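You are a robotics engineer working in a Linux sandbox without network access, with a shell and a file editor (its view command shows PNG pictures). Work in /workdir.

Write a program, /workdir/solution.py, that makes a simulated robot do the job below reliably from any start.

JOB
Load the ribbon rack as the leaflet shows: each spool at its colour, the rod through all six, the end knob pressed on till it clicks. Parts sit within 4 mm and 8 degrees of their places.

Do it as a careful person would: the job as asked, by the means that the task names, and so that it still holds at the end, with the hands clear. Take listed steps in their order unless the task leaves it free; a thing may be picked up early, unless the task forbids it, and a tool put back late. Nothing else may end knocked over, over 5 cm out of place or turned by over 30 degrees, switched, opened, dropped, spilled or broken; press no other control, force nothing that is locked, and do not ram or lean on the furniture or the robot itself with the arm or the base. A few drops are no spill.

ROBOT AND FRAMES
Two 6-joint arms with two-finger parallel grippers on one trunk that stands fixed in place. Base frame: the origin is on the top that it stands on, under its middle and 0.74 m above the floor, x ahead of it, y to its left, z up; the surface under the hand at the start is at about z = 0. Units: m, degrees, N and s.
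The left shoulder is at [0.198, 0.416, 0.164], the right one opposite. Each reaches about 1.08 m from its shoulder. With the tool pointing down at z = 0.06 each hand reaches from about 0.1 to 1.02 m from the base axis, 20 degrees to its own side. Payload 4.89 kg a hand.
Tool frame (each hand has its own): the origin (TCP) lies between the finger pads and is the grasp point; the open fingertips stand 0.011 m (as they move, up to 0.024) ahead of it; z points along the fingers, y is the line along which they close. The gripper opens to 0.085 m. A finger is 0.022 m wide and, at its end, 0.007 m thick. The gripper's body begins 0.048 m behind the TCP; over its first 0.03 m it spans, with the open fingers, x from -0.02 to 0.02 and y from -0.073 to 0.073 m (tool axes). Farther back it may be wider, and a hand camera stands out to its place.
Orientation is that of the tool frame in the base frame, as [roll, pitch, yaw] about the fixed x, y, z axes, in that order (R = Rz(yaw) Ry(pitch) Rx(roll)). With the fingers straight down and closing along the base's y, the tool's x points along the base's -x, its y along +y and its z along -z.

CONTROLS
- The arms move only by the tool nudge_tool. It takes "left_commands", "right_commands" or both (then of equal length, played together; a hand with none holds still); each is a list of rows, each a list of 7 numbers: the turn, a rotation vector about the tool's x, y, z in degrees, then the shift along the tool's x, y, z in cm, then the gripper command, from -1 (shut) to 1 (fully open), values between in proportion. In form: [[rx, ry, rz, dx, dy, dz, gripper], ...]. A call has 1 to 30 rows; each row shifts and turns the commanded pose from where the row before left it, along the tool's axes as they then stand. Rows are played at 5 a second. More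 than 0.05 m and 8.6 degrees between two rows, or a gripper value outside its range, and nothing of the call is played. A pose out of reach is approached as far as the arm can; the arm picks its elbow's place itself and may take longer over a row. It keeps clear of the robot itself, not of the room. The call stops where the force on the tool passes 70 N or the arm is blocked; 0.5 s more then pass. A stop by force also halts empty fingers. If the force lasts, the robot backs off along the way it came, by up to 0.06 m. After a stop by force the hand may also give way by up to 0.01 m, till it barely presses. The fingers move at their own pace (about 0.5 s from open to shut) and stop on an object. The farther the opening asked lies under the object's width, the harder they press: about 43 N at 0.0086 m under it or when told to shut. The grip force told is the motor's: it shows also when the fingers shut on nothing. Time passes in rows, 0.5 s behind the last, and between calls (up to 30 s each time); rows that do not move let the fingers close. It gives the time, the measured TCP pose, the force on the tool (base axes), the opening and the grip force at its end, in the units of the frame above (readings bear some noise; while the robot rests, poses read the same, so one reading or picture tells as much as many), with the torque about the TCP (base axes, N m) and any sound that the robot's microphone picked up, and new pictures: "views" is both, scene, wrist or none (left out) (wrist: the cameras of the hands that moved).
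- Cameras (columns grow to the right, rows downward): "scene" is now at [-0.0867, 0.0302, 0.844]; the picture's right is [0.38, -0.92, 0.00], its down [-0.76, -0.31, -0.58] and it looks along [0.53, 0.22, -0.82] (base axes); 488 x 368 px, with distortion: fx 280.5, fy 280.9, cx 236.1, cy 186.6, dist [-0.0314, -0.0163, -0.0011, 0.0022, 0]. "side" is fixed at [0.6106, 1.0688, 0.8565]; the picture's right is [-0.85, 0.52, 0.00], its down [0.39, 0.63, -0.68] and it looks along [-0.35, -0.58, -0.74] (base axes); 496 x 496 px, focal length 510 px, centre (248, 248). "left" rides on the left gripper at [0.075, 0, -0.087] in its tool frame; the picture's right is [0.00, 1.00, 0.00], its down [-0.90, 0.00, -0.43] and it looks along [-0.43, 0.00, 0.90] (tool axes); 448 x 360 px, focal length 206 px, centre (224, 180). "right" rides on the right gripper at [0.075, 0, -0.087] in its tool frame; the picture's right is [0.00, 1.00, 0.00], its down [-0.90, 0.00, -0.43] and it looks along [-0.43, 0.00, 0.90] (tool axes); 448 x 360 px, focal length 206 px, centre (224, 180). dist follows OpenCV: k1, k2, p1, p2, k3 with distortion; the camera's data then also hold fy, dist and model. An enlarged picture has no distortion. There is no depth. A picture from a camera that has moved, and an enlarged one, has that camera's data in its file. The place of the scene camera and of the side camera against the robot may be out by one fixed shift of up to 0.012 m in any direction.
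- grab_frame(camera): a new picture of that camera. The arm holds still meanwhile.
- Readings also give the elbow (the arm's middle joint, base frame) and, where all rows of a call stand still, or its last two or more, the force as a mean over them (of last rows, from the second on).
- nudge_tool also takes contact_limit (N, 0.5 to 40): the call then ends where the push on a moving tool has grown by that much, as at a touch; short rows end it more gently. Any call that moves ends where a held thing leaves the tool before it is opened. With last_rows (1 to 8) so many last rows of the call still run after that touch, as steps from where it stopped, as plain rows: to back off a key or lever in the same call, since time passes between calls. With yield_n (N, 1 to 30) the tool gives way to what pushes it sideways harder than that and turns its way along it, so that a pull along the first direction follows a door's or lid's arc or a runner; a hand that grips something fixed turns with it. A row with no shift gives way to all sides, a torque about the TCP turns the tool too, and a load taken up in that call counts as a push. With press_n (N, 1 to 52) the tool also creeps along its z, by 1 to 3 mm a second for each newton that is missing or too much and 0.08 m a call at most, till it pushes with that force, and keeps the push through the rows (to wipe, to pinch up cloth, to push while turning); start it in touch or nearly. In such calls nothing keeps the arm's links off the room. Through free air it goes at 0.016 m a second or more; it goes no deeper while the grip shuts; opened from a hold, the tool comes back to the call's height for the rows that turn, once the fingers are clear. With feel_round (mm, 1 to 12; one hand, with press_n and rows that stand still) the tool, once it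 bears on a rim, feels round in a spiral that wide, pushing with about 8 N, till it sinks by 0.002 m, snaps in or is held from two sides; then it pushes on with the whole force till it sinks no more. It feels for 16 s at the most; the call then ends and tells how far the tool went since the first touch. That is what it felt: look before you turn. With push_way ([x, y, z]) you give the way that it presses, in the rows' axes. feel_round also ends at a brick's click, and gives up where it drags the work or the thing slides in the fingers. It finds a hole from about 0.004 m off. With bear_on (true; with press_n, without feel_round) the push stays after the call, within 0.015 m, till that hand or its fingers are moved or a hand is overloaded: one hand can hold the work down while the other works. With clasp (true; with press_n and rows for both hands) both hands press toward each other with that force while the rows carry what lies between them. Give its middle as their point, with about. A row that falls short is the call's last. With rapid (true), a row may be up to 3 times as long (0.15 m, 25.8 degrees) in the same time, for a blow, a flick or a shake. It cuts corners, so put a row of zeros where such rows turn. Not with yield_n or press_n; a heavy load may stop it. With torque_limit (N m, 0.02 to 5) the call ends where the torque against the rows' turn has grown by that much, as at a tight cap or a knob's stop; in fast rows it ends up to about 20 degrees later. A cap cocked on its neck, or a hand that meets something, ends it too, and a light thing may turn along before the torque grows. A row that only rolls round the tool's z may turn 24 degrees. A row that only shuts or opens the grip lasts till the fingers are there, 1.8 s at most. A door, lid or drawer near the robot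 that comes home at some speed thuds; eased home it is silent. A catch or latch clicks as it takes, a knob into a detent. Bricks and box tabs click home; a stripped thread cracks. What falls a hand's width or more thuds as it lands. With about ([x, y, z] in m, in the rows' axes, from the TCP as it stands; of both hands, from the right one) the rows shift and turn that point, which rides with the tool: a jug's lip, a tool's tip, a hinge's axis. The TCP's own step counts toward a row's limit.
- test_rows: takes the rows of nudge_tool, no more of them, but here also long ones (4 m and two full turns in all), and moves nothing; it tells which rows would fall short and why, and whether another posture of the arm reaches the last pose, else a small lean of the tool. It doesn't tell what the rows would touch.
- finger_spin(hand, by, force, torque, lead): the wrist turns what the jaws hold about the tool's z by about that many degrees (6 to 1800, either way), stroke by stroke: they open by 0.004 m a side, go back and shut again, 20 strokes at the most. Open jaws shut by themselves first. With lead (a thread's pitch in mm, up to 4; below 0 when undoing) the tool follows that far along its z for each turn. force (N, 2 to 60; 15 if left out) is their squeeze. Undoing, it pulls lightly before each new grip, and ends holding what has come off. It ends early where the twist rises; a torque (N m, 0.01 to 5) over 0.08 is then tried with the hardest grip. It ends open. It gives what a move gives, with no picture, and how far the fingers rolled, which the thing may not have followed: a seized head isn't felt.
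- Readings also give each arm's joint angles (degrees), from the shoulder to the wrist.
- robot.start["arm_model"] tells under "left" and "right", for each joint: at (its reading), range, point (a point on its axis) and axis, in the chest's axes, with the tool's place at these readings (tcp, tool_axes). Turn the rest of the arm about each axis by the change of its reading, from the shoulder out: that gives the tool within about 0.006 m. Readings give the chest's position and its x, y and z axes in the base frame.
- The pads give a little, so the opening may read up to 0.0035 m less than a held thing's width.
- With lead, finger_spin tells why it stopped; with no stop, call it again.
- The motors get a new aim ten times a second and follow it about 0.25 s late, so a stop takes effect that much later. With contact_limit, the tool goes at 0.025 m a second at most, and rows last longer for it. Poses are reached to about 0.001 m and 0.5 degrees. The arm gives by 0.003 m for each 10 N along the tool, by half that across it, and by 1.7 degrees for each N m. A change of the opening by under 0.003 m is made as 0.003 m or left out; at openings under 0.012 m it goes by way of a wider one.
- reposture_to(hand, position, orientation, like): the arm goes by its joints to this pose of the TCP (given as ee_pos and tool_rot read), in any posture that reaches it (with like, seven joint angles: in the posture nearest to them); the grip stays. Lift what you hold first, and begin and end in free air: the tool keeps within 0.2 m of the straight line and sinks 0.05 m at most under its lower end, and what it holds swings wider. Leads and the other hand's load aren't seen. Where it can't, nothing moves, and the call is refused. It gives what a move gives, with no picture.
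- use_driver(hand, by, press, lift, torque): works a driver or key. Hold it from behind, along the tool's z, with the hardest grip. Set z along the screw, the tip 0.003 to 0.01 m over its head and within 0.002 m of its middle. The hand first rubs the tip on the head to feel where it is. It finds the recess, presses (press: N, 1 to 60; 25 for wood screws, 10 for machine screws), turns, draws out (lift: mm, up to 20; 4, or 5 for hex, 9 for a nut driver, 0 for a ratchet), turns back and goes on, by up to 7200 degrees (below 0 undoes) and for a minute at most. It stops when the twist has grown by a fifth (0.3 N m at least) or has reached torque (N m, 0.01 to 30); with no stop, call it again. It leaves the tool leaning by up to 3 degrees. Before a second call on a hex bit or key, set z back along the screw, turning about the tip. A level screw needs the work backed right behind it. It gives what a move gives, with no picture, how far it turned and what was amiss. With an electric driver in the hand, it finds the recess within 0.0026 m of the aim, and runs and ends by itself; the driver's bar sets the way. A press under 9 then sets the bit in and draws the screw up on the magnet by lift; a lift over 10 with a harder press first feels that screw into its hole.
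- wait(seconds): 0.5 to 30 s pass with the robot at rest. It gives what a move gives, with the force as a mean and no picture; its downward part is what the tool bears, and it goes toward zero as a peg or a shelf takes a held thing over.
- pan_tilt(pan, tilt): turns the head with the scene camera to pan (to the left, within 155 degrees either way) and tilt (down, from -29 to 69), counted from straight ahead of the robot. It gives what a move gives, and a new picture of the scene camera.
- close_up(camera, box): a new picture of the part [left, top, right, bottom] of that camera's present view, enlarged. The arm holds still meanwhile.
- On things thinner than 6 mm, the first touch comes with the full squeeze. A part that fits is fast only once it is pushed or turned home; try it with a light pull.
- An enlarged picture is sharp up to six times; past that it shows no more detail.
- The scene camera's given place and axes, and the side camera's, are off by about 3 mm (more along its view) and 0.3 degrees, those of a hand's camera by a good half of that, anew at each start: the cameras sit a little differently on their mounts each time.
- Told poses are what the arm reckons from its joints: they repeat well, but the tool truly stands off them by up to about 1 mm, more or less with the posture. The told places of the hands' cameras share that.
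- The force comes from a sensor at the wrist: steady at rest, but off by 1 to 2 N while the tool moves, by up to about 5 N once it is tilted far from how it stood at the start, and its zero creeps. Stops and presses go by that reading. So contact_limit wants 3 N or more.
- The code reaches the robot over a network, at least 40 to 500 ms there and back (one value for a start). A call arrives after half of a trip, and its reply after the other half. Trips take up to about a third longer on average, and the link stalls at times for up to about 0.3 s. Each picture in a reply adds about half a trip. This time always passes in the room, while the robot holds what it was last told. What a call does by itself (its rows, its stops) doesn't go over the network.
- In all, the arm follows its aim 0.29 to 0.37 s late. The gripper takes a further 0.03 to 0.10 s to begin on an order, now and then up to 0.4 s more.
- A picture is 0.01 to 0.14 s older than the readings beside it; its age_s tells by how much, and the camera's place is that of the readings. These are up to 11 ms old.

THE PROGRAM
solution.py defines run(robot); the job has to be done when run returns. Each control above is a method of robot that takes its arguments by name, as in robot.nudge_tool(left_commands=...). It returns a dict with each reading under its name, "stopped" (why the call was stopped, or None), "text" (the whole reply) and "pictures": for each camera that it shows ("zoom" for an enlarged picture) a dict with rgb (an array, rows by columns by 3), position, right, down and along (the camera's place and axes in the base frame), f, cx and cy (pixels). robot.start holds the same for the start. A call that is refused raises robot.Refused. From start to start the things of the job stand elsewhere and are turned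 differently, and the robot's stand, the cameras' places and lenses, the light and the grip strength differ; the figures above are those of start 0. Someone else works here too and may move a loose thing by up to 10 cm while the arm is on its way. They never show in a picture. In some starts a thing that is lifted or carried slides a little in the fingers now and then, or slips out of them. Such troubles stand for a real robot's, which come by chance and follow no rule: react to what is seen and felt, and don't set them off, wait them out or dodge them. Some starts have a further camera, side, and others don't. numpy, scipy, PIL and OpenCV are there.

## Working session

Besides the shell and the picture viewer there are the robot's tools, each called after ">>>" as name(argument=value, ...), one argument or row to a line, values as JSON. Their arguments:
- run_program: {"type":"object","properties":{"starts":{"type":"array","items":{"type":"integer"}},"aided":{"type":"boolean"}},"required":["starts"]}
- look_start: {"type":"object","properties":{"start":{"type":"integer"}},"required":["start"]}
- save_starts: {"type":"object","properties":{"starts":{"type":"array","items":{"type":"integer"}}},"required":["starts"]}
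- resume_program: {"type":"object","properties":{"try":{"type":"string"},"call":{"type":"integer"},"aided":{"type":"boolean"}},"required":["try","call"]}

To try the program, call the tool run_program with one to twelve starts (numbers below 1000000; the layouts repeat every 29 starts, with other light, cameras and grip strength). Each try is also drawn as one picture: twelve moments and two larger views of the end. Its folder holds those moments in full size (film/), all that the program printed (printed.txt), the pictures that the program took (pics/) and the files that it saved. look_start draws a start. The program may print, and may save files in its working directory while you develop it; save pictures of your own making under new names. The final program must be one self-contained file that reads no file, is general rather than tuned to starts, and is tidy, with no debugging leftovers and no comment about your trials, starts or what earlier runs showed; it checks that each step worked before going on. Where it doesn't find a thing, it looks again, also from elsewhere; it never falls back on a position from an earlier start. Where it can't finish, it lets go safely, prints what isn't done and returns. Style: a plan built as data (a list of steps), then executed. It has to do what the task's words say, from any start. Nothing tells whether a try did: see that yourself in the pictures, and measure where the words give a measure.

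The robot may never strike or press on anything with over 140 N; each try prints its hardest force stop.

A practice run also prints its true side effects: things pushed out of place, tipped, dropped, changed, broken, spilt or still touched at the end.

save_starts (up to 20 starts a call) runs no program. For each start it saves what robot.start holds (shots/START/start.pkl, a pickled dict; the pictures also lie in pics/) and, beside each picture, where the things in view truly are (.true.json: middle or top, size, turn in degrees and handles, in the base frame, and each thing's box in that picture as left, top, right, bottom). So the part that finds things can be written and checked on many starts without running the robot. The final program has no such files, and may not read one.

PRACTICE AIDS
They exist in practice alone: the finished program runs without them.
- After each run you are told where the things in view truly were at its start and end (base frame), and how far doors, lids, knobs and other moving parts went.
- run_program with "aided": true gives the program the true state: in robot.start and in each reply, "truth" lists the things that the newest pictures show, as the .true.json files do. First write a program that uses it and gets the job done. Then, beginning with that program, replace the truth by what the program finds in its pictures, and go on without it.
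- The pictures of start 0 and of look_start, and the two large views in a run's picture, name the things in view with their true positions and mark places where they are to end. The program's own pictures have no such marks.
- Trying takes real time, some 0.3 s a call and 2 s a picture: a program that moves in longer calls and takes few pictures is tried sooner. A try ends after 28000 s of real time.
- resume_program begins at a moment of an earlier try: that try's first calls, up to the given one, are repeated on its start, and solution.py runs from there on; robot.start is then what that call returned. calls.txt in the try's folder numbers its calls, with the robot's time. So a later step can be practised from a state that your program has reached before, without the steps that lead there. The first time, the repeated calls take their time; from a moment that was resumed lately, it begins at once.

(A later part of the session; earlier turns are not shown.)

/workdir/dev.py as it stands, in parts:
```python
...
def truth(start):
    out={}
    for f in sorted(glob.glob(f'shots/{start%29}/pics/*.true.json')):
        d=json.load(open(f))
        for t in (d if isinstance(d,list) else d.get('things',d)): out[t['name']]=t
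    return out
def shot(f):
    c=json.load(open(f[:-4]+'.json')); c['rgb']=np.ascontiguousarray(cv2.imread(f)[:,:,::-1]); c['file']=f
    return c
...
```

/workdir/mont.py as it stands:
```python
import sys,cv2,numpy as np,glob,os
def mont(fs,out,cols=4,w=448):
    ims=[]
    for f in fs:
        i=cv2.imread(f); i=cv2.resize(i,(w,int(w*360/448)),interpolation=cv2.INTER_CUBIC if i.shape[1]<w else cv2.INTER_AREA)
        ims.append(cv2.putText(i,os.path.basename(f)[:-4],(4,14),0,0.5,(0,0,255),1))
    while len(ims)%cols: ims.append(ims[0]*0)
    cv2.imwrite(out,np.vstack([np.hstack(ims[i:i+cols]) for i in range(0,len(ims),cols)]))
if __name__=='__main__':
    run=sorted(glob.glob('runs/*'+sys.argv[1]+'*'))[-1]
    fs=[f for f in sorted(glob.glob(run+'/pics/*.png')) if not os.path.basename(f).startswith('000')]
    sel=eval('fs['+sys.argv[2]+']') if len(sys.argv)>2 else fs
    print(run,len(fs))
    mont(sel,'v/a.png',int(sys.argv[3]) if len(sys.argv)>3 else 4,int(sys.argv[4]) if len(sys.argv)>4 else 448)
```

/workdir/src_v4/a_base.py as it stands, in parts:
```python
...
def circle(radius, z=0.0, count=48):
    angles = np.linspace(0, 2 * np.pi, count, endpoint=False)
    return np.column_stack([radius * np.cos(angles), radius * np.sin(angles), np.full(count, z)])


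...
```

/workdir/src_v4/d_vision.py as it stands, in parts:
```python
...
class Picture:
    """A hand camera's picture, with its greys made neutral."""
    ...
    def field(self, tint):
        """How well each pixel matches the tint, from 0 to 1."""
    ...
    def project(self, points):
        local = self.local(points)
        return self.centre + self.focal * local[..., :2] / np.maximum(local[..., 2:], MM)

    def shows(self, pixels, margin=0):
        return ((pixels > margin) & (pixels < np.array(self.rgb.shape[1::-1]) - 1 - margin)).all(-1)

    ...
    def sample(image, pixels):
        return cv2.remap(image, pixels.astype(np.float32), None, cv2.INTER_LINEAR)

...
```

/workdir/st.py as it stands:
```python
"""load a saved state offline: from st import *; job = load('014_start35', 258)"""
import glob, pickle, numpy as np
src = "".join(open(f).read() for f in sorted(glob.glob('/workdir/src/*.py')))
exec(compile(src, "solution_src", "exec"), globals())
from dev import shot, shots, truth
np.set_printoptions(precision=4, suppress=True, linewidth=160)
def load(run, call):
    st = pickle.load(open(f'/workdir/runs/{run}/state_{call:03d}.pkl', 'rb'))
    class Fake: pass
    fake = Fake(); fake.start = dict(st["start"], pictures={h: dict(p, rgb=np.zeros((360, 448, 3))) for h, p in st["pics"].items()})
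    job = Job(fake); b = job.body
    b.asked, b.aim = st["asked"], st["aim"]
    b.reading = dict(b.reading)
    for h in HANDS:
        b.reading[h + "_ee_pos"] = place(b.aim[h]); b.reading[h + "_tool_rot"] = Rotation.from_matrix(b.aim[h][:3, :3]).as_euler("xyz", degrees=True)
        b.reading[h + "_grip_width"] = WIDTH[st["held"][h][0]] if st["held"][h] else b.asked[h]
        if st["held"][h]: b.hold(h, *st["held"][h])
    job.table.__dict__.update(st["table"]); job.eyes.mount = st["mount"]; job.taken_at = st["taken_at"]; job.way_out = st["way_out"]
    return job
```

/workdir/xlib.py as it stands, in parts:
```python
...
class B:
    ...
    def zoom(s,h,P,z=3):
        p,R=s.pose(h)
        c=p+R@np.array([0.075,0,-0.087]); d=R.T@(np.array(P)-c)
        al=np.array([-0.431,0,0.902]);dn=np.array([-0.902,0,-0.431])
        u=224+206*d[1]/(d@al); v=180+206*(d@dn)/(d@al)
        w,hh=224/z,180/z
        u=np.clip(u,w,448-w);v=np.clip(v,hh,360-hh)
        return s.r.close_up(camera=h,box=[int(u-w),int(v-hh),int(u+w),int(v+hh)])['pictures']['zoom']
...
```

>>> run_program(
  starts=[213,358,223,224,225,226,227,228,229,230,231],
)

```text
start 213: the program ran to its end; ended at 858 s after 416 calls; force stops 0; side effects: none; picture: runs/034_start213/film.png
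truly, at the start (base frame, m): ribbon rack middle [0.31, 0.396, 0.04], turned -9.0 degrees; red ribbon spool middle [0.252, -0.005, 0.022], turned -126.0 degrees; orange ribbon spool middle [0.332, 0.556, 0.022], turned -75.0 degrees; yellow ribbon spool middle [0.205, 0.209, 0.022], turned -59.0 degrees; green ribbon spool middle [0.263, 0.671, 0.022], turned 83.0 degrees; blue ribbon spool middle [0.419, 0.643, 0.022], turned -159.0 degrees; purple ribbon spool middle [0.236, 0.561, 0.022], turned -48.0 degrees; spool rod middle [0.438, 0.122, 0.03], turned -180.0 degrees; rod end knob middle [0.437, 0.523, 0.02], turned -142.0 degrees; rod rest middle [0.437, 0.124, 0.02], turned -90.0 degrees; liner box middle [0.317, 1.05, 0.02], turned -2.0 degrees; carton leaflet middle [0.516, 1.14, 0.133], turned -90.0 degrees; polishing cloth middle [0.285, -0.185, 0.019], its own corners [[0.326, -0.287, 0.002], [0.292, -0.167, 0.001], [0.291, -0.086, 0.001], [0.172, -0.256, 0.001]], 35% lying open; ribbon rack leaflet middle [0.611, 0.324, 0.142], turned -90.0 degrees; washing soda box middle [0.317, 0.965, 0.018], turned 3.0 degrees; grey work board middle [0.452, 0.324, 0.005], turned -90.0 degrees
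truly, at the end (base frame, m): ribbon rack middle [0.357, 0.357, 0.04], turned -90.0 degrees; red ribbon spool middle [0.364, 0.438, 0.051], turned 0.0 degrees; orange ribbon spool middle [0.363, 0.406, 0.051], turned 180.0 degrees; yellow ribbon spool middle [0.363, 0.374, 0.051], turned 0.0 degrees; green ribbon spool middle [0.363, 0.343, 0.051], turned 180.0 degrees; blue ribbon spool middle [0.363, 0.311, 0.051], turned 180.0 degrees; purple ribbon spool middle [0.363, 0.278, 0.051], turned 180.0 degrees; spool rod middle [0.363, 0.353, 0.053], turned 180.0 degrees; rod end knob middle [0.364, 0.476, 0.053], turned 0.0 degrees; ribbon rack leaflet middle [0.611, 0.324, 0.142], turned -90.0 degrees; grey work board middle [0.452, 0.324, 0.005], turned -90.0 degrees; polishing cloth middle [0.285, -0.185, 0.019], its own corners [[0.326, -0.287, 0.002], [0.292, -0.167, 0.001], [0.291, -0.086, 0.001], [0.172, -0.256, 0.001]], 35% lying open; rod rest middle [0.437, 0.124, 0.02], turned -90.0 degrees
Could not stand the rack where both ends can be reached: the left hand touched something on its way in.
Could not stand the rack where both ends can be reached: the rack has slipped out of the fingers.
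Could not stand the rack where both ends can be reached: the rack has slipped out of the fingers.
Could not put the orange spool at its dot: the orange spool has slipped out of the fingers.
The rack is loaded and the knob has clicked.

start 358: the program ran to its end; ended at 617 s after 324 calls; force stops 0; side effects: none; picture: runs/034_start358/film.png
truly, at the start (base frame, m): ribbon rack middle [0.31, 0.396, 0.04], turned -9.0 degrees; red ribbon spool middle [0.252, -0.005, 0.022], turned -126.0 degrees; orange ribbon spool middle [0.332, 0.556, 0.022], turned -75.0 degrees; yellow ribbon spool middle [0.205, 0.209, 0.022], turned -59.0 degrees; green ribbon spool middle [0.263, 0.671, 0.022], turned 83.0 degrees; blue ribbon spool middle [0.419, 0.643, 0.022], turned -159.0 degrees; purple ribbon spool middle [0.236, 0.561, 0.022], turned -48.0 degrees; spool rod middle [0.438, 0.122, 0.03], turned -180.0 degrees; rod end knob middle [0.437, 0.523, 0.02], turned -142.0 degrees; rod rest middle [0.437, 0.124, 0.02], turned -90.0 degrees; ribbon rack leaflet middle [0.611, 0.324, 0.142], turned -90.0 degrees; liner box middle [0.317, 1.05, 0.02], turned -2.0 degrees; polishing cloth middle [0.285, -0.185, 0.019], its own corners [[0.326, -0.287, 0.002], [0.292, -0.167, 0.001], [0.291, -0.086, 0.001], [0.172, -0.256, 0.001]], 35% lying open; grey work board middle [0.452, 0.324, 0.005], turned -90.0 degrees; carton leaflet middle [0.516, 1.14, 0.133], turned -90.0 degrees; washing soda box middle [0.317, 0.965, 0.018], turned 3.0 degrees
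truly, at the end (base frame, m): ribbon rack middle [0.347, 0.352, 0.04], turned -90.0 degrees; red ribbon spool middle [0.353, 0.433, 0.051], turned 0.0 degrees; orange ribbon spool middle [0.353, 0.401, 0.051], turned 0.0 degrees; yellow ribbon spool middle [0.353, 0.369, 0.051], turned -180.0 degrees; green ribbon spool middle [0.353, 0.337, 0.051], turned -180.0 degrees; blue ribbon spool middle [0.353, 0.305, 0.051], turned -180.0 degrees; purple ribbon spool middle [0.353, 0.272, 0.051], turned -180.0 degrees; spool rod middle [0.353, 0.348, 0.053], turned -180.0 degrees; rod end knob middle [0.352, 0.47, 0.053], turned 0.0 degrees; ribbon rack leaflet middle [0.611, 0.324, 0.142], turned -90.0 degrees; grey work board middle [0.452, 0.324, 0.005], turned -90.0 degrees; polishing cloth middle [0.285, -0.185, 0.019], its own corners [[0.326, -0.287, 0.002], [0.292, -0.167, 0.001], [0.291, -0.086, 0.001], [0.172, -0.256, 0.001]], 35% lying open; rod rest middle [0.437, 0.124, 0.02], turned -90.0 degrees
The rack is loaded and the knob has clicked.

start 223: the program ran to its end; ended at 599 s after 323 calls; force stops 0; side effects: none; picture: runs/034_start223/film.png
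truly, at the start (base frame, m): ribbon rack middle [0.333, 0.407, 0.04], turned -113.0 degrees; red ribbon spool middle [0.237, -0.021, 0.022], turned -55.0 degrees; orange ribbon spool middle [0.376, 0.579, 0.022], turned -90.0 degrees; yellow ribbon spool middle [0.259, 0.193, 0.022], turned 40.0 degrees; green ribbon spool middle [0.238, 0.666, 0.022], turned -150.0 degrees; blue ribbon spool middle [0.427, 0.733, 0.022], turned 134.0 degrees; purple ribbon spool middle [0.286, 0.579, 0.022], turned -90.0 degrees; spool rod middle [0.45, 0.156, 0.03], turned 180.0 degrees; rod end knob middle [0.475, 0.55, 0.02], turned -61.0 degrees; rod rest middle [0.449, 0.158, 0.02], turned -90.0 degrees; storage label middle [0.267, 0.825, 0.075], turned -90.0 degrees; label feeder middle [0.293, 0.825, 0.038], turned -90.0 degrees; washing soda box middle [0.317, 0.965, 0.018], turned 3.0 degrees; polishing cloth middle [0.285, -0.185, 0.019], its own corners [[0.326, -0.287, 0.002], [0.292, -0.167, 0.001], [0.291, -0.086, 0.001], [0.172, -0.256, 0.001]], 35% lying open; liner box middle [0.317, 1.05, 0.02], turned -2.0 degrees; ribbon rack leaflet middle [0.624, 0.357, 0.142], turned -90.0 degrees
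truly, at the end (base frame, m): ribbon rack middle [0.359, 0.375, 0.04], turned -91.0 degrees; red ribbon spool middle [0.366, 0.456, 0.051], turned -1.0 degrees; orange ribbon spool middle [0.365, 0.424, 0.051], turned -1.0 degrees; yellow ribbon spool middle [0.365, 0.392, 0.051], turned 179.0 degrees; green ribbon spool middle [0.364, 0.36, 0.051], turned -1.0 degrees; blue ribbon spool middle [0.363, 0.328, 0.051], turned 179.0 degrees; purple ribbon spool middle [0.363, 0.296, 0.051], turned 179.0 degrees; spool rod middle [0.364, 0.371, 0.053], turned 179.0 degrees; rod end knob middle [0.367, 0.494, 0.053], turned 179.0 degrees; ribbon rack leaflet middle [0.624, 0.357, 0.142], turned -90.0 degrees; grey work board middle [0.465, 0.358, 0.005], turned -90.0 degrees; polishing cloth middle [0.285, -0.185, 0.019], its own corners [[0.326, -0.287, 0.002], [0.292, -0.167, 0.001], [0.291, -0.086, 0.001], [0.172, -0.256, 0.001]], 35% lying open; rod rest middle [0.449, 0.158, 0.02], turned -90.0 degrees
The rack is loaded and the knob has clicked.

start 224: the program ran to its end; ended at 598 s after 324 calls; force stops 0; side effects: none; picture: runs/034_start224/film.png
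truly, at the start (base frame, m): ribbon rack middle [0.31, 0.338, 0.04], turned -89.0 degrees; red ribbon spool middle [0.208, -0.014, 0.022], turned -155.0 degrees; orange ribbon spool middle [0.361, 0.505, 0.022], turned -63.0 degrees; yellow ribbon spool middle [0.287, 0.112, 0.022], turned -115.0 degrees; green ribbon spool middle [0.228, 0.682, 0.022], turned -164.0 degrees; blue ribbon spool middle [0.34, 0.638, 0.022], turned -89.0 degrees; purple ribbon spool middle [0.208, 0.471, 0.022], turned -116.0 degrees; spool rod middle [0.426, 0.117, 0.03], turned -179.0 degrees; rod end knob middle [0.421, 0.588, 0.02], turned -71.0 degrees; rod rest middle [0.425, 0.12, 0.02], turned -89.0 degrees; grey work board middle [0.436, 0.32, 0.005], turned -89.0 degrees; ribbon rack leaflet middle [0.595, 0.323, 0.142], turned -89.0 degrees; storage label middle [0.267, 0.825, 0.075], turned -90.0 degrees; label feeder middle [0.293, 0.825, 0.038], turned -90.0 degrees; polishing cloth middle [0.285, -0.185, 0.019], its own corners [[0.326, -0.287, 0.002], [0.292, -0.167, 0.001], [0.291, -0.086, 0.001], [0.172, -0.256, 0.001]], 35% lying open
truly, at the end (base frame, m): ribbon rack middle [0.34, 0.305, 0.04], turned -101.0 degrees; red ribbon spool middle [0.361, 0.384, 0.051], turned -11.0 degrees; orange ribbon spool middle [0.355, 0.353, 0.051], turned 169.0 degrees; yellow ribbon spool middle [0.349, 0.321, 0.051], turned -11.0 degrees; green ribbon spool middle [0.342, 0.289, 0.051], turned 169.0 degrees; blue ribbon spool middle [0.336, 0.258, 0.051], turned 169.0 degrees; purple ribbon spool middle [0.33, 0.227, 0.051], turned 169.0 degrees; spool rod middle [0.345, 0.3, 0.053], turned 169.0 degrees; rod end knob middle [0.369, 0.421, 0.053], turned 169.0 degrees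; ribbon rack leaflet middle [0.595, 0.323, 0.142], turned -89.0 degrees; grey work board middle [0.436, 0.32, 0.005], turned -89.0 degrees; rod rest middle [0.425, 0.12, 0.02], turned -89.0 degrees; polishing cloth middle [0.285, -0.185, 0.019], its own corners [[0.326, -0.287, 0.002], [0.292, -0.167, 0.001], [0.291, -0.086, 0.001], [0.172, -0.256, 0.001]], 35% lying open
The rack is loaded and the knob has clicked.

start 225: the program ran to its end; ended at 665 s after 380 calls; force stops 0; side effects: none; picture: runs/034_start225/film.png
truly, at the start (base frame, m): ribbon rack middle [0.348, 0.396, 0.04], turned -85.0 degrees; red ribbon spool middle [0.292, -0.005, 0.022], turned -33.0 degrees; orange ribbon spool middle [0.382, 0.56, 0.022], turned -90.0 degrees; yellow ribbon spool middle [0.322, 0.168, 0.022], turned 166.0 degrees; green ribbon spool middle [0.203, 0.669, 0.02], turned 104.0 degrees; blue ribbon spool middle [0.402, 0.74, 0.02], turned -72.0 degrees; purple ribbon spool middle [0.249, 0.578, 0.022], turned 66.0 degrees; spool rod middle [0.458, 0.138, 0.03], turned 180.0 degrees; rod end knob middle [0.489, 0.518, 0.02], turned -23.0 degrees; storage label middle [0.267, 0.825, 0.075], turned -90.0 degrees; label feeder middle [0.293, 0.825, 0.038], turned -90.0 degrees; rod rest middle [0.457, 0.14, 0.02], turned -90.0 degrees; washing soda box middle [0.317, 0.965, 0.018], turned 3.0 degrees; polishing cloth middle [0.285, -0.185, 0.019], its own corners [[0.326, -0.287, 0.002], [0.292, -0.167, 0.001], [0.291, -0.086, 0.001], [0.172, -0.256, 0.001]], 35% lying open; liner box middle [0.317, 1.05, 0.02], turned -2.0 degrees; grey work board middle [0.472, 0.34, 0.005], turned -90.0 degrees
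truly, at the end (base frame, m): ribbon rack middle [0.379, 0.369, 0.04], turned -90.0 degrees; red ribbon spool middle [0.385, 0.45, 0.051], turned 0.0 degrees; orange ribbon spool middle [0.385, 0.418, 0.051], turned 0.0 degrees; yellow ribbon spool middle [0.385, 0.386, 0.051], turned 0.0 degrees; green ribbon spool middle [0.385, 0.354, 0.051], turned 0.0 degrees; blue ribbon spool middle [0.385, 0.321, 0.051], turned 0.0 degrees; purple ribbon spool middle [0.385, 0.289, 0.051], turned 0.0 degrees; spool rod middle [0.385, 0.365, 0.053], turned -180.0 degrees; rod end knob middle [0.385, 0.487, 0.053], turned -180.0 degrees; ribbon rack leaflet middle [0.631, 0.34, 0.142], turned -90.0 degrees; grey work board middle [0.472, 0.34, 0.005], turned -90.0 degrees; polishing cloth middle [0.285, -0.185, 0.019], its own corners [[0.326, -0.287, 0.002], [0.292, -0.167, 0.001], [0.291, -0.086, 0.001], [0.172, -0.256, 0.001]], 35% lying open; rod rest middle [0.457, 0.14, 0.02], turned -90.0 degrees
Could not put the red spool at its dot: the left fingers shut to 0 mm, not to 56 mm.
Could not put the purple spool at its dot: the purple spool has slipped out of the fingers.
The rack is loaded and the knob has clicked.

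start 226: the program ran to its end; ended at 540 s after 315 calls; force stops 0; side effects: none; picture: runs/034_start226/film.png
truly, at the start (base frame, m): ribbon rack middle [0.331, 0.36, 0.04], turned -92.0 degrees; red ribbon spool middle [0.212, 0.058, 0.022], turned 167.0 degrees; orange ribbon spool middle [0.354, 0.534, 0.022], turned -92.0 degrees; yellow ribbon spool middle [0.238, 0.197, 0.022], turned -106.0 degrees; green ribbon spool middle [0.252, 0.647, 0.022], turned -65.0 degrees; blue ribbon spool middle [0.377, 0.659, 0.022], turned -92.0 degrees; purple ribbon spool middle [0.266, 0.544, 0.022], turned 134.0 degrees; spool rod middle [0.436, 0.134, 0.03], turned 178.0 degrees; rod end knob middle [0.418, 0.443, 0.02], turned -144.0 degrees; storage label middle [0.267, 0.825, 0.075], turned -90.0 degrees; rod rest middle [0.435, 0.137, 0.02], turned -92.0 degrees; label feeder middle [0.293, 0.825, 0.038], turned -90.0 degrees; washing soda box middle [0.317, 0.965, 0.018], turned 3.0 degrees; liner box middle [0.317, 1.05, 0.02], turned -2.0 degrees; polishing cloth middle [0.285, -0.185, 0.019], its own corners [[0.326, -0.287, 0.002], [0.292, -0.167, 0.001], [0.291, -0.086, 0.001], [0.172, -0.256, 0.001]], 35% lying open; ribbon rack leaflet middle [0.615, 0.331, 0.142], turned -92.0 degrees
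truly, at the end (base frame, m): ribbon rack middle [0.331, 0.363, 0.04], turned -92.0 degrees; red ribbon spool middle [0.339, 0.444, 0.051], turned 178.0 degrees; orange ribbon spool middle [0.338, 0.412, 0.051], turned -2.0 degrees; yellow ribbon spool middle [0.337, 0.38, 0.051], turned -2.0 degrees; green ribbon spool middle [0.336, 0.348, 0.051], turned 178.0 degrees; blue ribbon spool middle [0.335, 0.315, 0.051], turned 178.0 degrees; purple ribbon spool middle [0.334, 0.284, 0.051], turned -2.0 degrees; spool rod middle [0.336, 0.358, 0.053], turned 178.0 degrees; rod end knob middle [0.34, 0.481, 0.053], turned -2.0 degrees; ribbon rack leaflet middle [0.615, 0.331, 0.142], turned -92.0 degrees; grey work board middle [0.457, 0.336, 0.005], turned -92.0 degrees; polishing cloth middle [0.285, -0.185, 0.019], its own corners [[0.326, -0.287, 0.002], [0.292, -0.167, 0.001], [0.291, -0.086, 0.001], [0.172, -0.256, 0.001]], 35% lying open; rod rest middle [0.435, 0.137, 0.02], turned -92.0 degrees
The rack is loaded and the knob has clicked.

start 227: the program ran to its end; ended at 565 s after 303 calls; force stops 0; side effects: none; picture: runs/034_start227/film.png
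truly, at the start (base frame, m): ribbon rack middle [0.334, 0.07, 0.04], turned -91.0 degrees; red ribbon spool middle [0.225, -0.2, 0.022], turned -147.0 degrees; orange ribbon spool middle [0.373, 0.284, 0.022], turned 51.0 degrees; yellow ribbon spool middle [0.197, -0.102, 0.022], turned -5.0 degrees; green ribbon spool middle [0.214, 0.351, 0.022], turned -27.0 degrees; blue ribbon spool middle [0.377, 0.369, 0.022], turned -91.0 degrees; purple ribbon spool middle [0.184, 0.217, 0.018], turned -79.0 degrees; spool rod middle [0.441, -0.155, 0.03], turned 179.0 degrees; rod end knob middle [0.416, 0.177, 0.02], turned 36.0 degrees; ribbon rack leaflet middle [0.619, 0.043, 0.142], turned -91.0 degrees; grey work board middle [0.46, 0.047, 0.005], turned -91.0 degrees; carton leaflet middle [0.516, 0.84, 0.133], turned -90.0 degrees; storage label middle [0.267, 0.525, 0.075], turned -90.0 degrees; washing soda box middle [0.317, 0.665, 0.018], turned 3.0 degrees; label feeder middle [0.293, 0.525, 0.038], turned -90.0 degrees; liner box middle [0.317, 0.75, 0.02], turned -2.0 degrees
truly, at the end (base frame, m): ribbon rack middle [0.334, 0.071, 0.04], turned -91.0 degrees; red ribbon spool middle [0.342, 0.152, 0.051], turned -1.0 degrees; orange ribbon spool middle [0.341, 0.119, 0.051], turned -1.0 degrees; yellow ribbon spool middle [0.341, 0.088, 0.051], turned -2.0 degrees; green ribbon spool middle [0.34, 0.056, 0.051], turned 178.0 degrees; blue ribbon spool middle [0.339, 0.024, 0.051], turned 178.0 degrees; purple ribbon spool middle [0.338, -0.008, 0.051], turned -2.0 degrees; spool rod middle [0.34, 0.066, 0.053], turned 178.0 degrees; rod end knob middle [0.343, 0.189, 0.053], turned 178.0 degrees; ribbon rack leaflet middle [0.619, 0.043, 0.142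], turned -91.0 degrees; rod rest middle [0.44, -0.153, 0.02], turned -91.0 degrees; grey work board middle [0.46, 0.047, 0.005], turned -91.0 degrees
The rack is loaded and the knob has clicked.

start 228: the program ran to its end; ended at 667 s after 342 calls; force stops 0; side effects: none; picture: runs/034_start228/film.png
truly, at the start (base frame, m): ribbon rack middle [0.362, -0.173, 0.04], turned -170.0 degrees; red ribbon spool middle [0.221, -0.577, 0.022], turned -118.0 degrees; orange ribbon spool middle [0.349, -0.051, 0.022], turned 16.0 degrees; yellow ribbon spool middle [0.202, -0.482, 0.022], turned -44.0 degrees; green ribbon spool middle [0.311, 0.073, 0.022], turned 119.0 degrees; blue ribbon spool middle [0.419, 0.137, 0.02], turned -47.0 degrees; purple ribbon spool middle [0.196, 0.035, 0.019], turned 163.0 degrees; spool rod middle [0.447, -0.467, 0.03], turned 179.0 degrees; rod end knob middle [0.445, 0.016, 0.02], turned -110.0 degrees; polishing cloth middle [0.285, -0.785, 0.019], its own corners [[0.326, -0.887, 0.002], [0.292, -0.767, 0.001], [0.291, -0.686, 0.001], [0.172, -0.856, 0.001]], 35% lying open; carton leaflet middle [0.516, 0.54, 0.133], turned -90.0 degrees; polishing kit leaflet middle [0.496, -1.12, 0.133], turned -90.0 degrees; detailing brush middle [0.334, -1.105, 0.009], turned 175.0 degrees; label feeder middle [0.293, 0.225, 0.038], turned -90.0 degrees; storage label middle [0.267, 0.225, 0.075], turned -90.0 degrees
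truly, at the end (base frame, m): ribbon rack middle [0.336, -0.253, 0.04], turned -90.0 degrees; red ribbon spool middle [0.342, -0.172, 0.051], turned 0.0 degrees; orange ribbon spool middle [0.342, -0.205, 0.051], turned 179.0 degrees; yellow ribbon spool middle [0.342, -0.236, 0.051], turned -1.0 degrees; green ribbon spool middle [0.342, -0.268, 0.051], turned 179.0 degrees; blue ribbon spool middle [0.341, -0.3, 0.051], turned -1.0 degrees; purple ribbon spool middle [0.341, -0.332, 0.051], turned -1.0 degrees; spool rod middle [0.341, -0.258, 0.053], turned 179.0 degrees; rod end knob middle [0.343, -0.135, 0.053], turned 179.0 degrees; carton leaflet middle [0.516, 0.54, 0.133], turned -90.0 degrees; grey work board middle [0.464, -0.265, 0.005], turned -91.0 degrees; ribbon rack leaflet middle [0.623, -0.267, 0.142], turned -91.0 degrees; liner box middle [0.317, 0.45, 0.02], turned -2.0 degrees
Could not put the purple spool at its dot: the purple spool has slipped out of the fingers.
Could not let go: the right hand was stopped on its way: stopped in row 5 (right hand): the held thing left the tool; the commanded pose is now the measured one.
The rack is loaded and the knob has clicked.

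start 229: the program ran to its end; ended at 816 s after 357 calls; force stops 0; side effects: none; picture: runs/034_start229/film.png
truly, at the start (base frame, m): ribbon rack middle [0.335, 0.359, 0.04], turned -91.0 degrees; red ribbon spool middle [0.289, 0.076, 0.022], turned -140.0 degrees; orange ribbon spool middle [0.364, 0.529, 0.022], turned -69.0 degrees; yellow ribbon spool middle [0.293, 0.183, 0.022], turned 163.0 degrees; green ribbon spool middle [0.216, 0.664, 0.022], turned -121.0 degrees; blue ribbon spool middle [0.379, 0.658, 0.022], turned -91.0 degrees; purple ribbon spool middle [0.253, 0.577, 0.022], turned 166.0 degrees; spool rod middle [0.441, 0.134, 0.03], turned 179.0 degrees; rod end knob middle [0.435, 0.586, 0.02], turned 112.0 degrees; ribbon rack leaflet middle [0.619, 0.332, 0.142], turned -91.0 degrees; rod rest middle [0.44, 0.136, 0.02], turned -91.0 degrees; grey work board middle [0.46, 0.336, 0.005], turned -91.0 degrees; polishing cloth middle [0.285, -0.185, 0.019], its own corners [[0.326, -0.287, 0.002], [0.292, -0.167, 0.001], [0.291, -0.086, 0.001], [0.172, -0.256, 0.001]], 35% lying open
truly, at the end (base frame, m): ribbon rack middle [0.335, 0.359, 0.04], turned -91.0 degrees; red ribbon spool middle [0.343, 0.439, 0.051], turned -1.0 degrees; orange ribbon spool middle [0.364, 0.529, 0.022], turned -69.0 degrees; yellow ribbon spool middle [0.293, 0.183, 0.022], turned 163.0 degrees; green ribbon spool middle [0.216, 0.664, 0.022], turned -121.0 degrees; blue ribbon spool middle [0.379, 0.658, 0.022], turned -91.0 degrees; purple ribbon spool middle [0.253, 0.577, 0.022], turned 166.0 degrees; spool rod middle [0.441, 0.134, 0.03], turned 179.0 degrees; rod end knob middle [0.435, 0.586, 0.02], turned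 112.0 degrees; polishing cloth middle [0.285, -0.185, 0.019], its own corners [[0.326, -0.287, 0.002], [0.292, -0.167, 0.001], [0.291, -0.086, 0.001], [0.172, -0.256, 0.001]], 35% lying open
Could not find the parts: the orange spool is not to be seen.
Could not find the parts: the orange spool is not to be seen.
Could not find the parts: the orange spool is not to be seen.
Could not put the orange spool at its dot: the orange spool is not where it was.
Could not find the parts: the orange spool is not to be seen.
Could not find the parts: the orange spool is not to be seen.
Could not find the parts: the orange spool is not to be seen.
Could not find the parts: the orange spool is not to be seen.
Could not put the orange spool at its dot: the orange spool is not where it was.
Could not find the parts: the orange spool is not to be seen.
Not done: the orange spool is not in its slot; the green spool is not in its slot; the blue spool is not in its slot; the purple spool is not in its slot; the rod is not through; the knob has not clicked onto the rod.

start 230: the program ran to its end; ended at 720 s after 348 calls; force stops 0; side effects: none; picture: runs/034_start230/film.png
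truly, at the start (base frame, m): ribbon rack middle [0.379, -0.237, 0.04], turned -169.0 degrees; red ribbon spool middle [0.332, -0.603, 0.022], turned -128.0 degrees; orange ribbon spool middle [0.379, -0.024, 0.022], turned -90.0 degrees; yellow ribbon spool middle [0.203, -0.502, 0.02], turned 159.0 degrees; green ribbon spool middle [0.209, 0.082, 0.022], turned 169.0 degrees; blue ribbon spool middle [0.398, 0.093, 0.022], turned 18.0 degrees; purple ribbon spool middle [0.295, -0.058, 0.022], turned 72.0 degrees; spool rod middle [0.457, -0.446, 0.03], turned -180.0 degrees; rod end knob middle [0.422, -0.086, 0.02], turned 35.0 degrees; rod rest middle [0.457, -0.443, 0.02], turned -90.0 degrees; ribbon rack leaflet middle [0.629, -0.242, 0.142], turned -90.0 degrees; grey work board middle [0.47, -0.243, 0.005], turned -90.0 degrees; label feeder middle [0.293, 0.225, 0.038], turned -90.0 degrees; storage label middle [0.267, 0.225, 0.075], turned -90.0 degrees
truly, at the end (base frame, m): ribbon rack middle [0.349, -0.256, 0.04], turned -90.0 degrees; red ribbon spool middle [0.354, -0.175, 0.051], turned -179.0 degrees; orange ribbon spool middle [0.354, -0.208, 0.051], turned 0.0 degrees; yellow ribbon spool middle [0.354, -0.24, 0.051], turned -179.0 degrees; green ribbon spool middle [0.355, -0.271, 0.051], turned 1.0 degrees; blue ribbon spool middle [0.355, -0.303, 0.051], turned 0.0 degrees; purple ribbon spool middle [0.355, -0.336, 0.051], turned 1.0 degrees; spool rod middle [0.355, -0.26, 0.053], turned -179.0 degrees; rod end knob middle [0.353, -0.138, 0.053], turned -180.0 degrees; carton leaflet middle [0.515, 0.54, 0.133], turned -90.0 degrees; grey work board middle [0.47, -0.243, 0.005], turned -90.0 degrees; ribbon rack leaflet middle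 [0.629, -0.242, 0.142], turned -90.0 degrees; liner box middle [0.317, 0.45, 0.02], turned -2.0 degrees; rod rest middle [0.457, -0.443, 0.02], turned -90.0 degrees
Could not put the purple spool at its dot: the purple spool has slipped out of the fingers.
The rack is loaded and the knob has clicked.

start 231: the program ran to its end; ended at 768 s after 364 calls; force stops 0; side effects: none; picture: runs/034_start231/film.png
truly, at the start (base frame, m): ribbon rack middle [0.32, 0.34, 0.04], turned -89.0 degrees; red ribbon spool middle [0.311, 0.038, 0.022], turned -138.0 degrees; orange ribbon spool middle [0.345, 0.5, 0.022], turned -97.0 degrees; yellow ribbon spool middle [0.226, 0.213, 0.022], turned 120.0 degrees; green ribbon spool middle [0.277, 0.61, 0.022], turned -79.0 degrees; blue ribbon spool middle [0.383, 0.621, 0.022], turned 176.0 degrees; purple ribbon spool middle [0.211, 0.465, 0.022], turned -53.0 degrees; spool rod middle [0.436, 0.119, 0.03], turned -179.0 degrees; rod end knob middle [0.428, 0.448, 0.02], turned -166.0 degrees; storage label middle [0.267, 0.825, 0.075], turned -90.0 degrees; rod rest middle [0.435, 0.122, 0.02], turned -89.0 degrees; label feeder middle [0.293, 0.825, 0.038], turned -90.0 degrees; washing soda box middle [0.317, 0.965, 0.018], turned 3.0 degrees; ribbon rack leaflet middle [0.605, 0.324, 0.142], turned -89.0 degrees; liner box middle [0.317, 1.05, 0.02], turned -2.0 degrees; grey work board middle [0.447, 0.322, 0.005], turned -89.0 degrees
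truly, at the end (base frame, m): ribbon rack middle [0.35, 0.322, 0.04], turned -89.0 degrees; red ribbon spool middle [0.354, 0.403, 0.051], turned 1.0 degrees; orange ribbon spool middle [0.355, 0.371, 0.051], turned 1.0 degrees; yellow ribbon spool middle [0.355, 0.339, 0.051], turned 1.0 degrees; green ribbon spool middle [0.356, 0.307, 0.051], turned -179.0 degrees; blue ribbon spool middle [0.356, 0.275, 0.051], turned -179.0 degrees; purple ribbon spool middle [0.357, 0.243, 0.051], turned -179.0 degrees; spool rod middle [0.356, 0.318, 0.053], turned -179.0 degrees; rod end knob middle [0.354, 0.44, 0.053], turned -179.0 degrees; ribbon rack leaflet middle [0.605, 0.324, 0.142], turned -89.0 degrees; grey work board middle [0.447, 0.322, 0.005], turned -89.0 degrees; polishing cloth middle [0.285, -0.185, 0.019], its own corners [[0.326, -0.287, 0.002], [0.292, -0.167, 0.001], [0.291, -0.086, 0.001], [0.172, -0.256, 0.001]], 35% lying open; rod rest middle [0.435, 0.122, 0.02], turned -89.0 degrees
Could not put the purple spool at its dot: the purple spool has slipped out of the fingers.
The rack is loaded and the knob has clicked.
```

```bash
cd /workdir && cat pic.py; ls runs/034_start229/pics | grep png | head -50 | tr '\n' ' '; grep -n "close_up\|grab" runs/034_start229/calls.txt | head -40 | tr '\n' ';'
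```

```text
"""pic.py RUN call [call ...]: montage of the pictures taken at these calls"""
import sys, glob, os, re
from mont import mont
def picture_of(run, call):
    calls = [int(l.split()[0]) for l in open(f'/workdir/runs/{run}/calls.txt') if re.search('close_up|grab_frame', l)]
    fs = [f for f in sorted(glob.glob(f'/workdir/runs/{run}/pics/*.png')) if not os.path.basename(f).startswith('000')]
    return fs[calls[-len(fs):].index(call)]
if __name__ == '__main__':
    fs = [picture_of(sys.argv[1], int(c)) for c in sys.argv[2:]]
    print(fs); mont(fs, 'v/a.png', min(3, len(fs)), 520)
000_left.png 000_right.png 000_scene.png 000_side.png 005_right.png 007_left.png 010_zoom.png 012_zoom.png 015_zoom.png 017_zoom.png 020_zoom.png 022_zoom.png 025_zoom.png 029_zoom.png 033_zoom.png 037_zoom.png 040_zoom.png 042_zoom.png 046_zoom.png 049_zoom.png 051_zoom.png 054_zoom.png 058_zoom.png 060_left.png 063_left.png 066_left.png 069_left.png 077_zoom.png 080_zoom.png 082_zoom.png 084_zoom.png 087_zoom.png 089_zoom.png 093_zoom.png 095_left.png 097_left.png 100_left.png 102_left.png 111_zoom.png 113_zoom.png 115_zoom.png 117_zoom.png 120_zoom.png 122_zoom.png 126_zoom.png 128_left.png 130_left.png 133_left.png 135_left.png 143_zoom.png 4:4 8.1 s grab_frame;6:6 10.6 s grab_frame;8:8 13.6 s close_up;10:10 17.3 s close_up;12:12 21.0 s close_up;14:14 24.8 s close_up;16:16 29.0 s close_up;18:18 33.4 s close_up;20:20 37.3 s close_up;23:23 47.5 s close_up;26:26 56.7 s close_up;29:29 67.2 s close_up;31:31 71.8 s close_up;33:33 75.9 s close_up;36:36 87.0 s close_up;38:38 90.1 s close_up;40:40 93.8 s close_up;42:42 99.2 s close_up;45:45 108.5 s close_up;47:47 113.3 s grab_frame;49:49 116.2 s grab_frame;51:51 122.5 s grab_frame;53:53 129.3 s grab_frame;60:60 144.4 s close_up;62:62 148.1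 s close_up;64:64 151.2 s close_up;66:66 154.4 s close_up;68:68 158.2 s close_up;70:70 162.5 s close_up;73:73 171.7 s close_up;75:75 176.3 s grab_frame;77:77 179.3 s grab_frame;79:79 185.6 s grab_frame;81:81 192.3 s grab_frame;88:88 207.2 s close_up;90:90 210.9 s close_up;92:92 213.9 s close_up;94:94 217.1 s close_up;96:96 220.8 s close_up;98:98 225.2 s close_up;
```

```bash
cd /workdir && python3 pic.py 034_start229 29 31 33 36 42 51
```

```text
['/workdir/runs/034_start229/pics/037_zoom.png', '/workdir/runs/034_start229/pics/040_zoom.png', '/workdir/runs/034_start229/pics/042_zoom.png', '/workdir/runs/034_start229/pics/046_zoom.png', '/workdir/runs/034_start229/pics/054_zoom.png', '/workdir/runs/034_start229/pics/066_left.png']
```

View /workdir/v/a.png

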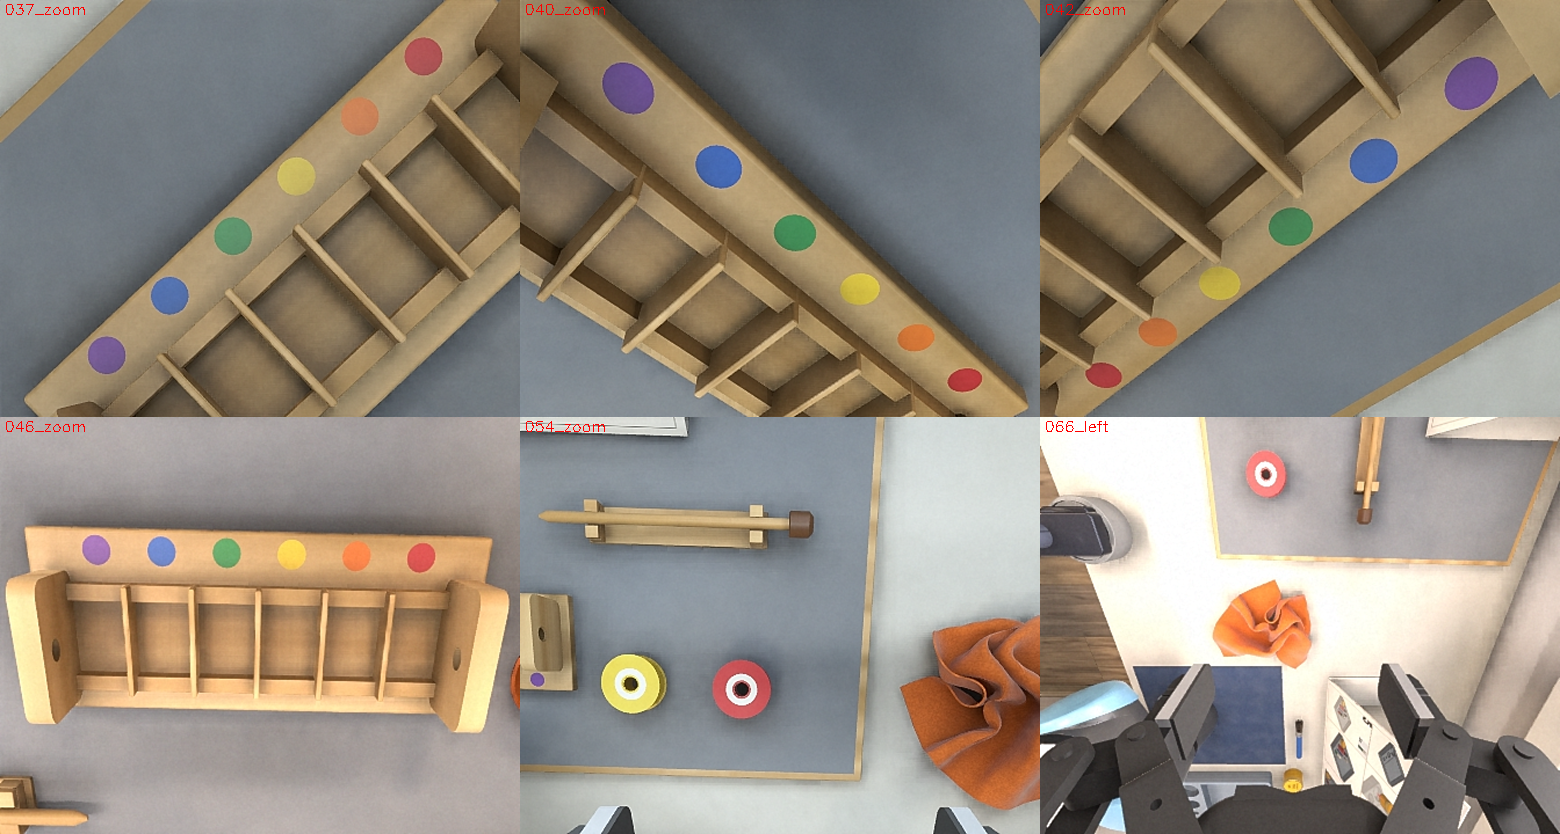

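```bash
cd /workdir && python3 pic.py 034_start229 38 40 45 47 49 53 && cat dev.py | head -50
```

```text
['/workdir/runs/034_start229/pics/049_zoom.png', '/workdir/runs/034_start229/pics/051_zoom.png', '/workdir/runs/034_start229/pics/058_zoom.png', '/workdir/runs/034_start229/pics/060_left.png', '/workdir/runs/034_start229/pics/063_left.png', '/workdir/runs/034_start229/pics/069_left.png']
"""offline helpers (development only)"""
import json,glob,pickle,os,numpy as np,cv2
def truth(start):
    out={}
    for f in sorted(glob.glob(f'shots/{start%29}/pics/*.true.json')):
        d=json.load(open(f))
        for t in (d if isinstance(d,list) else d.get('things',d)): out[t['name']]=t
    return out
def shot(f):
    c=json.load(open(f[:-4]+'.json')); c['rgb']=np.ascontiguousarray(cv2.imread(f)[:,:,::-1]); c['file']=f
    return c
def shots(run,pat='*'):
    r=sorted(glob.glob('runs/*'+run))[-1]
    return [shot(f) for f in sorted(glob.glob(r+'/pics/'+pat+'.png')) if not os.path.basename(f).startswith('000')]
```

View /workdir/v/a.png

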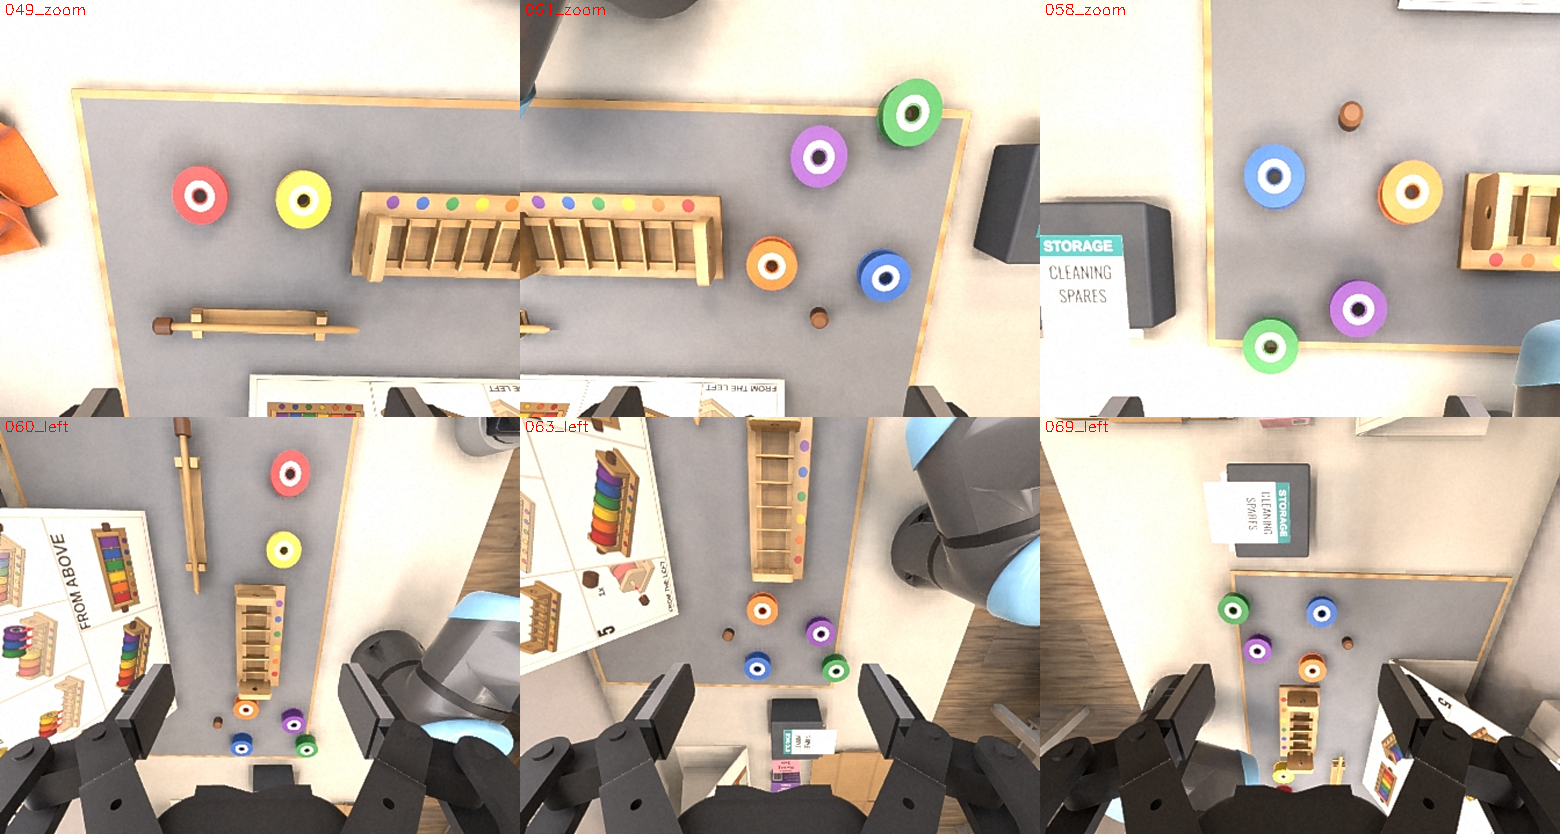

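```bash
cd /workdir && cat > /tmp/t4.py <<'EOF'
from st import *
import os
def med(s,P,pts):
    px=P.project(pts)
    if not P.shows(px,3).all(): return None
    return np.median(Picture.sample(s['rgb'].astype(np.float32),px[None])[0],0)
out=[]
for run in sorted(glob.glob('runs/*_start*')):
    n=int(run.split('start')[1]); 
    if int(run[5:8])<14: continue
    T=truth(n); fs=[f for f in sorted(glob.glob(run+'/pics/*zoom.png'))][:16]
    if 'orange ribbon spool' not in T: continue
    for f in fs:
        s=shot(f)
        if s['position'][2]<0.33: continue
        P=Picture(s,np.eye(4)); grey=np.median(cv2.GaussianBlur(s['rgb'].astype(np.float32),(0,0),0.7)[::9,::9]/np.maximum(P.rgb[::9,::9],1e-3),(0,1))
        c=np.array(T['orange ribbon spool']['centre']); ring=circle(0.0215,0,24)+c+[0,0,0.013]
        v=med(s,P,ring); white=med(s,P,circle(0.012,0,24)+c+[0,0,0.013])
        if v is None or v[0]<1.3*v[2] or white.min()<0.8*v[1] or white.min()<0.75*white.max(): continue
        out.append((run[5:],os.path.basename(f)[:3],grey,v,Picture.sample(P.field('orange'),P.project(ring)[None]).mean()))
pickle.dump(out,open('/tmp/orange.pkl','wb'))
print(len(out),'pictures;',sum(o[3][0]>250 for o in out),'clipped')
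out.sort(key=lambda o:o[4])
for r,f,g,v,m in out[:22]:
    w=v/g; h=cv2.cvtColor(w[None,None].astype(np.float32),cv2.COLOR_RGB2HSV)[0,0]
    print(r,f,'grey',g.round(),'orange',v.round(),'hsv',h.round(2),'match',round(float(m),2))
H=np.array([cv2.cvtColor((v/g)[None,None].astype(np.float32),cv2.COLOR_RGB2HSV)[0,0] for _,_,g,v,_ in out if v[0]<248])
print('unclipped hsv pct',np.percentile(H,[1,10,50,90,99],axis=0).round(2).T)
print('grey pct',np.percentile([o[2].mean() for o in out],[1,10,50,90,99,100]))
EOF
time PYTHONPATH=.:$PYTHONPATH python3 /tmp/t4.py 2>&1 | sed 's/  */ /g'
```

```text
180 pictures; 24 clipped
034_start229 051 grey [184. 174. 169.] orange [255. 184. 96.] hsv [36.19 0.59 1.38] match 0.0
024_start99 015 grey [163. 154. 139.] orange [255. 158. 72.] hsv [29.39 0.67 1.56] match 0.53
034_start229 012 grey [161. 153. 149.] orange [255. 159. 82.] hsv [28.65 0.65 1.58] match 0.6
015_start79 046 grey [161. 162. 165.] orange [253. 159. 84.] hsv [26.88 0.67 1.56] match 0.89
024_start99 072 grey [155. 146. 133.] orange [255. 150. 70.] hsv [26.73 0.68 1.64] match 0.96
029_start219 050 grey [142. 143. 144.] orange [237. 139. 78.] hsv [23.08 0.68 1.67] match 1.0
016_start79 050 grey [156. 157. 159.] orange [252. 150. 77.] hsv [24.97 0.7 1.61] match 1.0
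023_start97 011 grey [140. 143. 138.] orange [243. 144. 76.] hsv [23.05 0.69 1.74] match 1.0
028_start209 049 grey [155. 155. 157.] orange [253. 156. 87.] hsv [25.21 0.66 1.63] match 1.0
025_start108 011 grey [130. 139. 145.] orange [231. 138. 78.] hsv [22.03 0.7 1.78] match 1.0
023_start97 050 grey [133. 136. 132.] orange [225. 136. 74.] hsv [23.38 0.67 1.69] match 1.0
034_start358 013 grey [111. 113. 114.] orange [206. 113. 60.] hsv [21.37 0.72 1.85] match 1.0
014_start31 011 grey [127. 125. 126.] orange [213. 111. 55.] hsv [21.91 0.74 1.67] match 1.0
014_start31 046 grey [133. 130. 131.] orange [220. 113. 56.] hsv [21.68 0.74 1.65] match 1.0
014_start33 012 grey [114. 117. 118.] orange [199. 109. 55.] hsv [21.79 0.73 1.75] match 1.0
014_start33 051 grey [128. 131. 133.] orange [222. 123. 63.] hsv [22.06 0.73 1.74] match 1.0
014_start35 011 grey [126. 127. 124.] orange [214. 115. 55.] hsv [22.25 0.74 1.7 ] match 1.0
014_start35 050 grey [138. 139. 137.] orange [234. 128. 62.] hsv [22.48 0.73 1.69] match 1.0
014_start37 012 grey [114. 118. 119.] orange [200. 108. 53.] hsv [21.43 0.74 1.75] match 1.0
014_start37 049 grey [116. 119. 120.] orange [203. 110. 54.] hsv [21.54 0.74 1.75] match 1.0
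014_start38 011 grey [136. 134. 134.] orange [223. 124. 64.] hsv [23.05 0.71 1.64] match 1.0
014_start38 052 grey [149. 147. 147.] orange [239. 136. 73.] hsv [23.39 0.69 1.6 ] match 1.0
unclipped hsv pct [[20.85 21.59 22.36 23.32 23.84]
 [ 0.67 0.7 0.73 0.75 0.76]
 [ 1.45 1.59 1.74 1.83 1.94]]
grey pct [ 92.2612 109.7708 129.1796 147.671 161.2004 175.9835]
real	0m15.788s
user	0m12.154s
sys	0m1.021s
```

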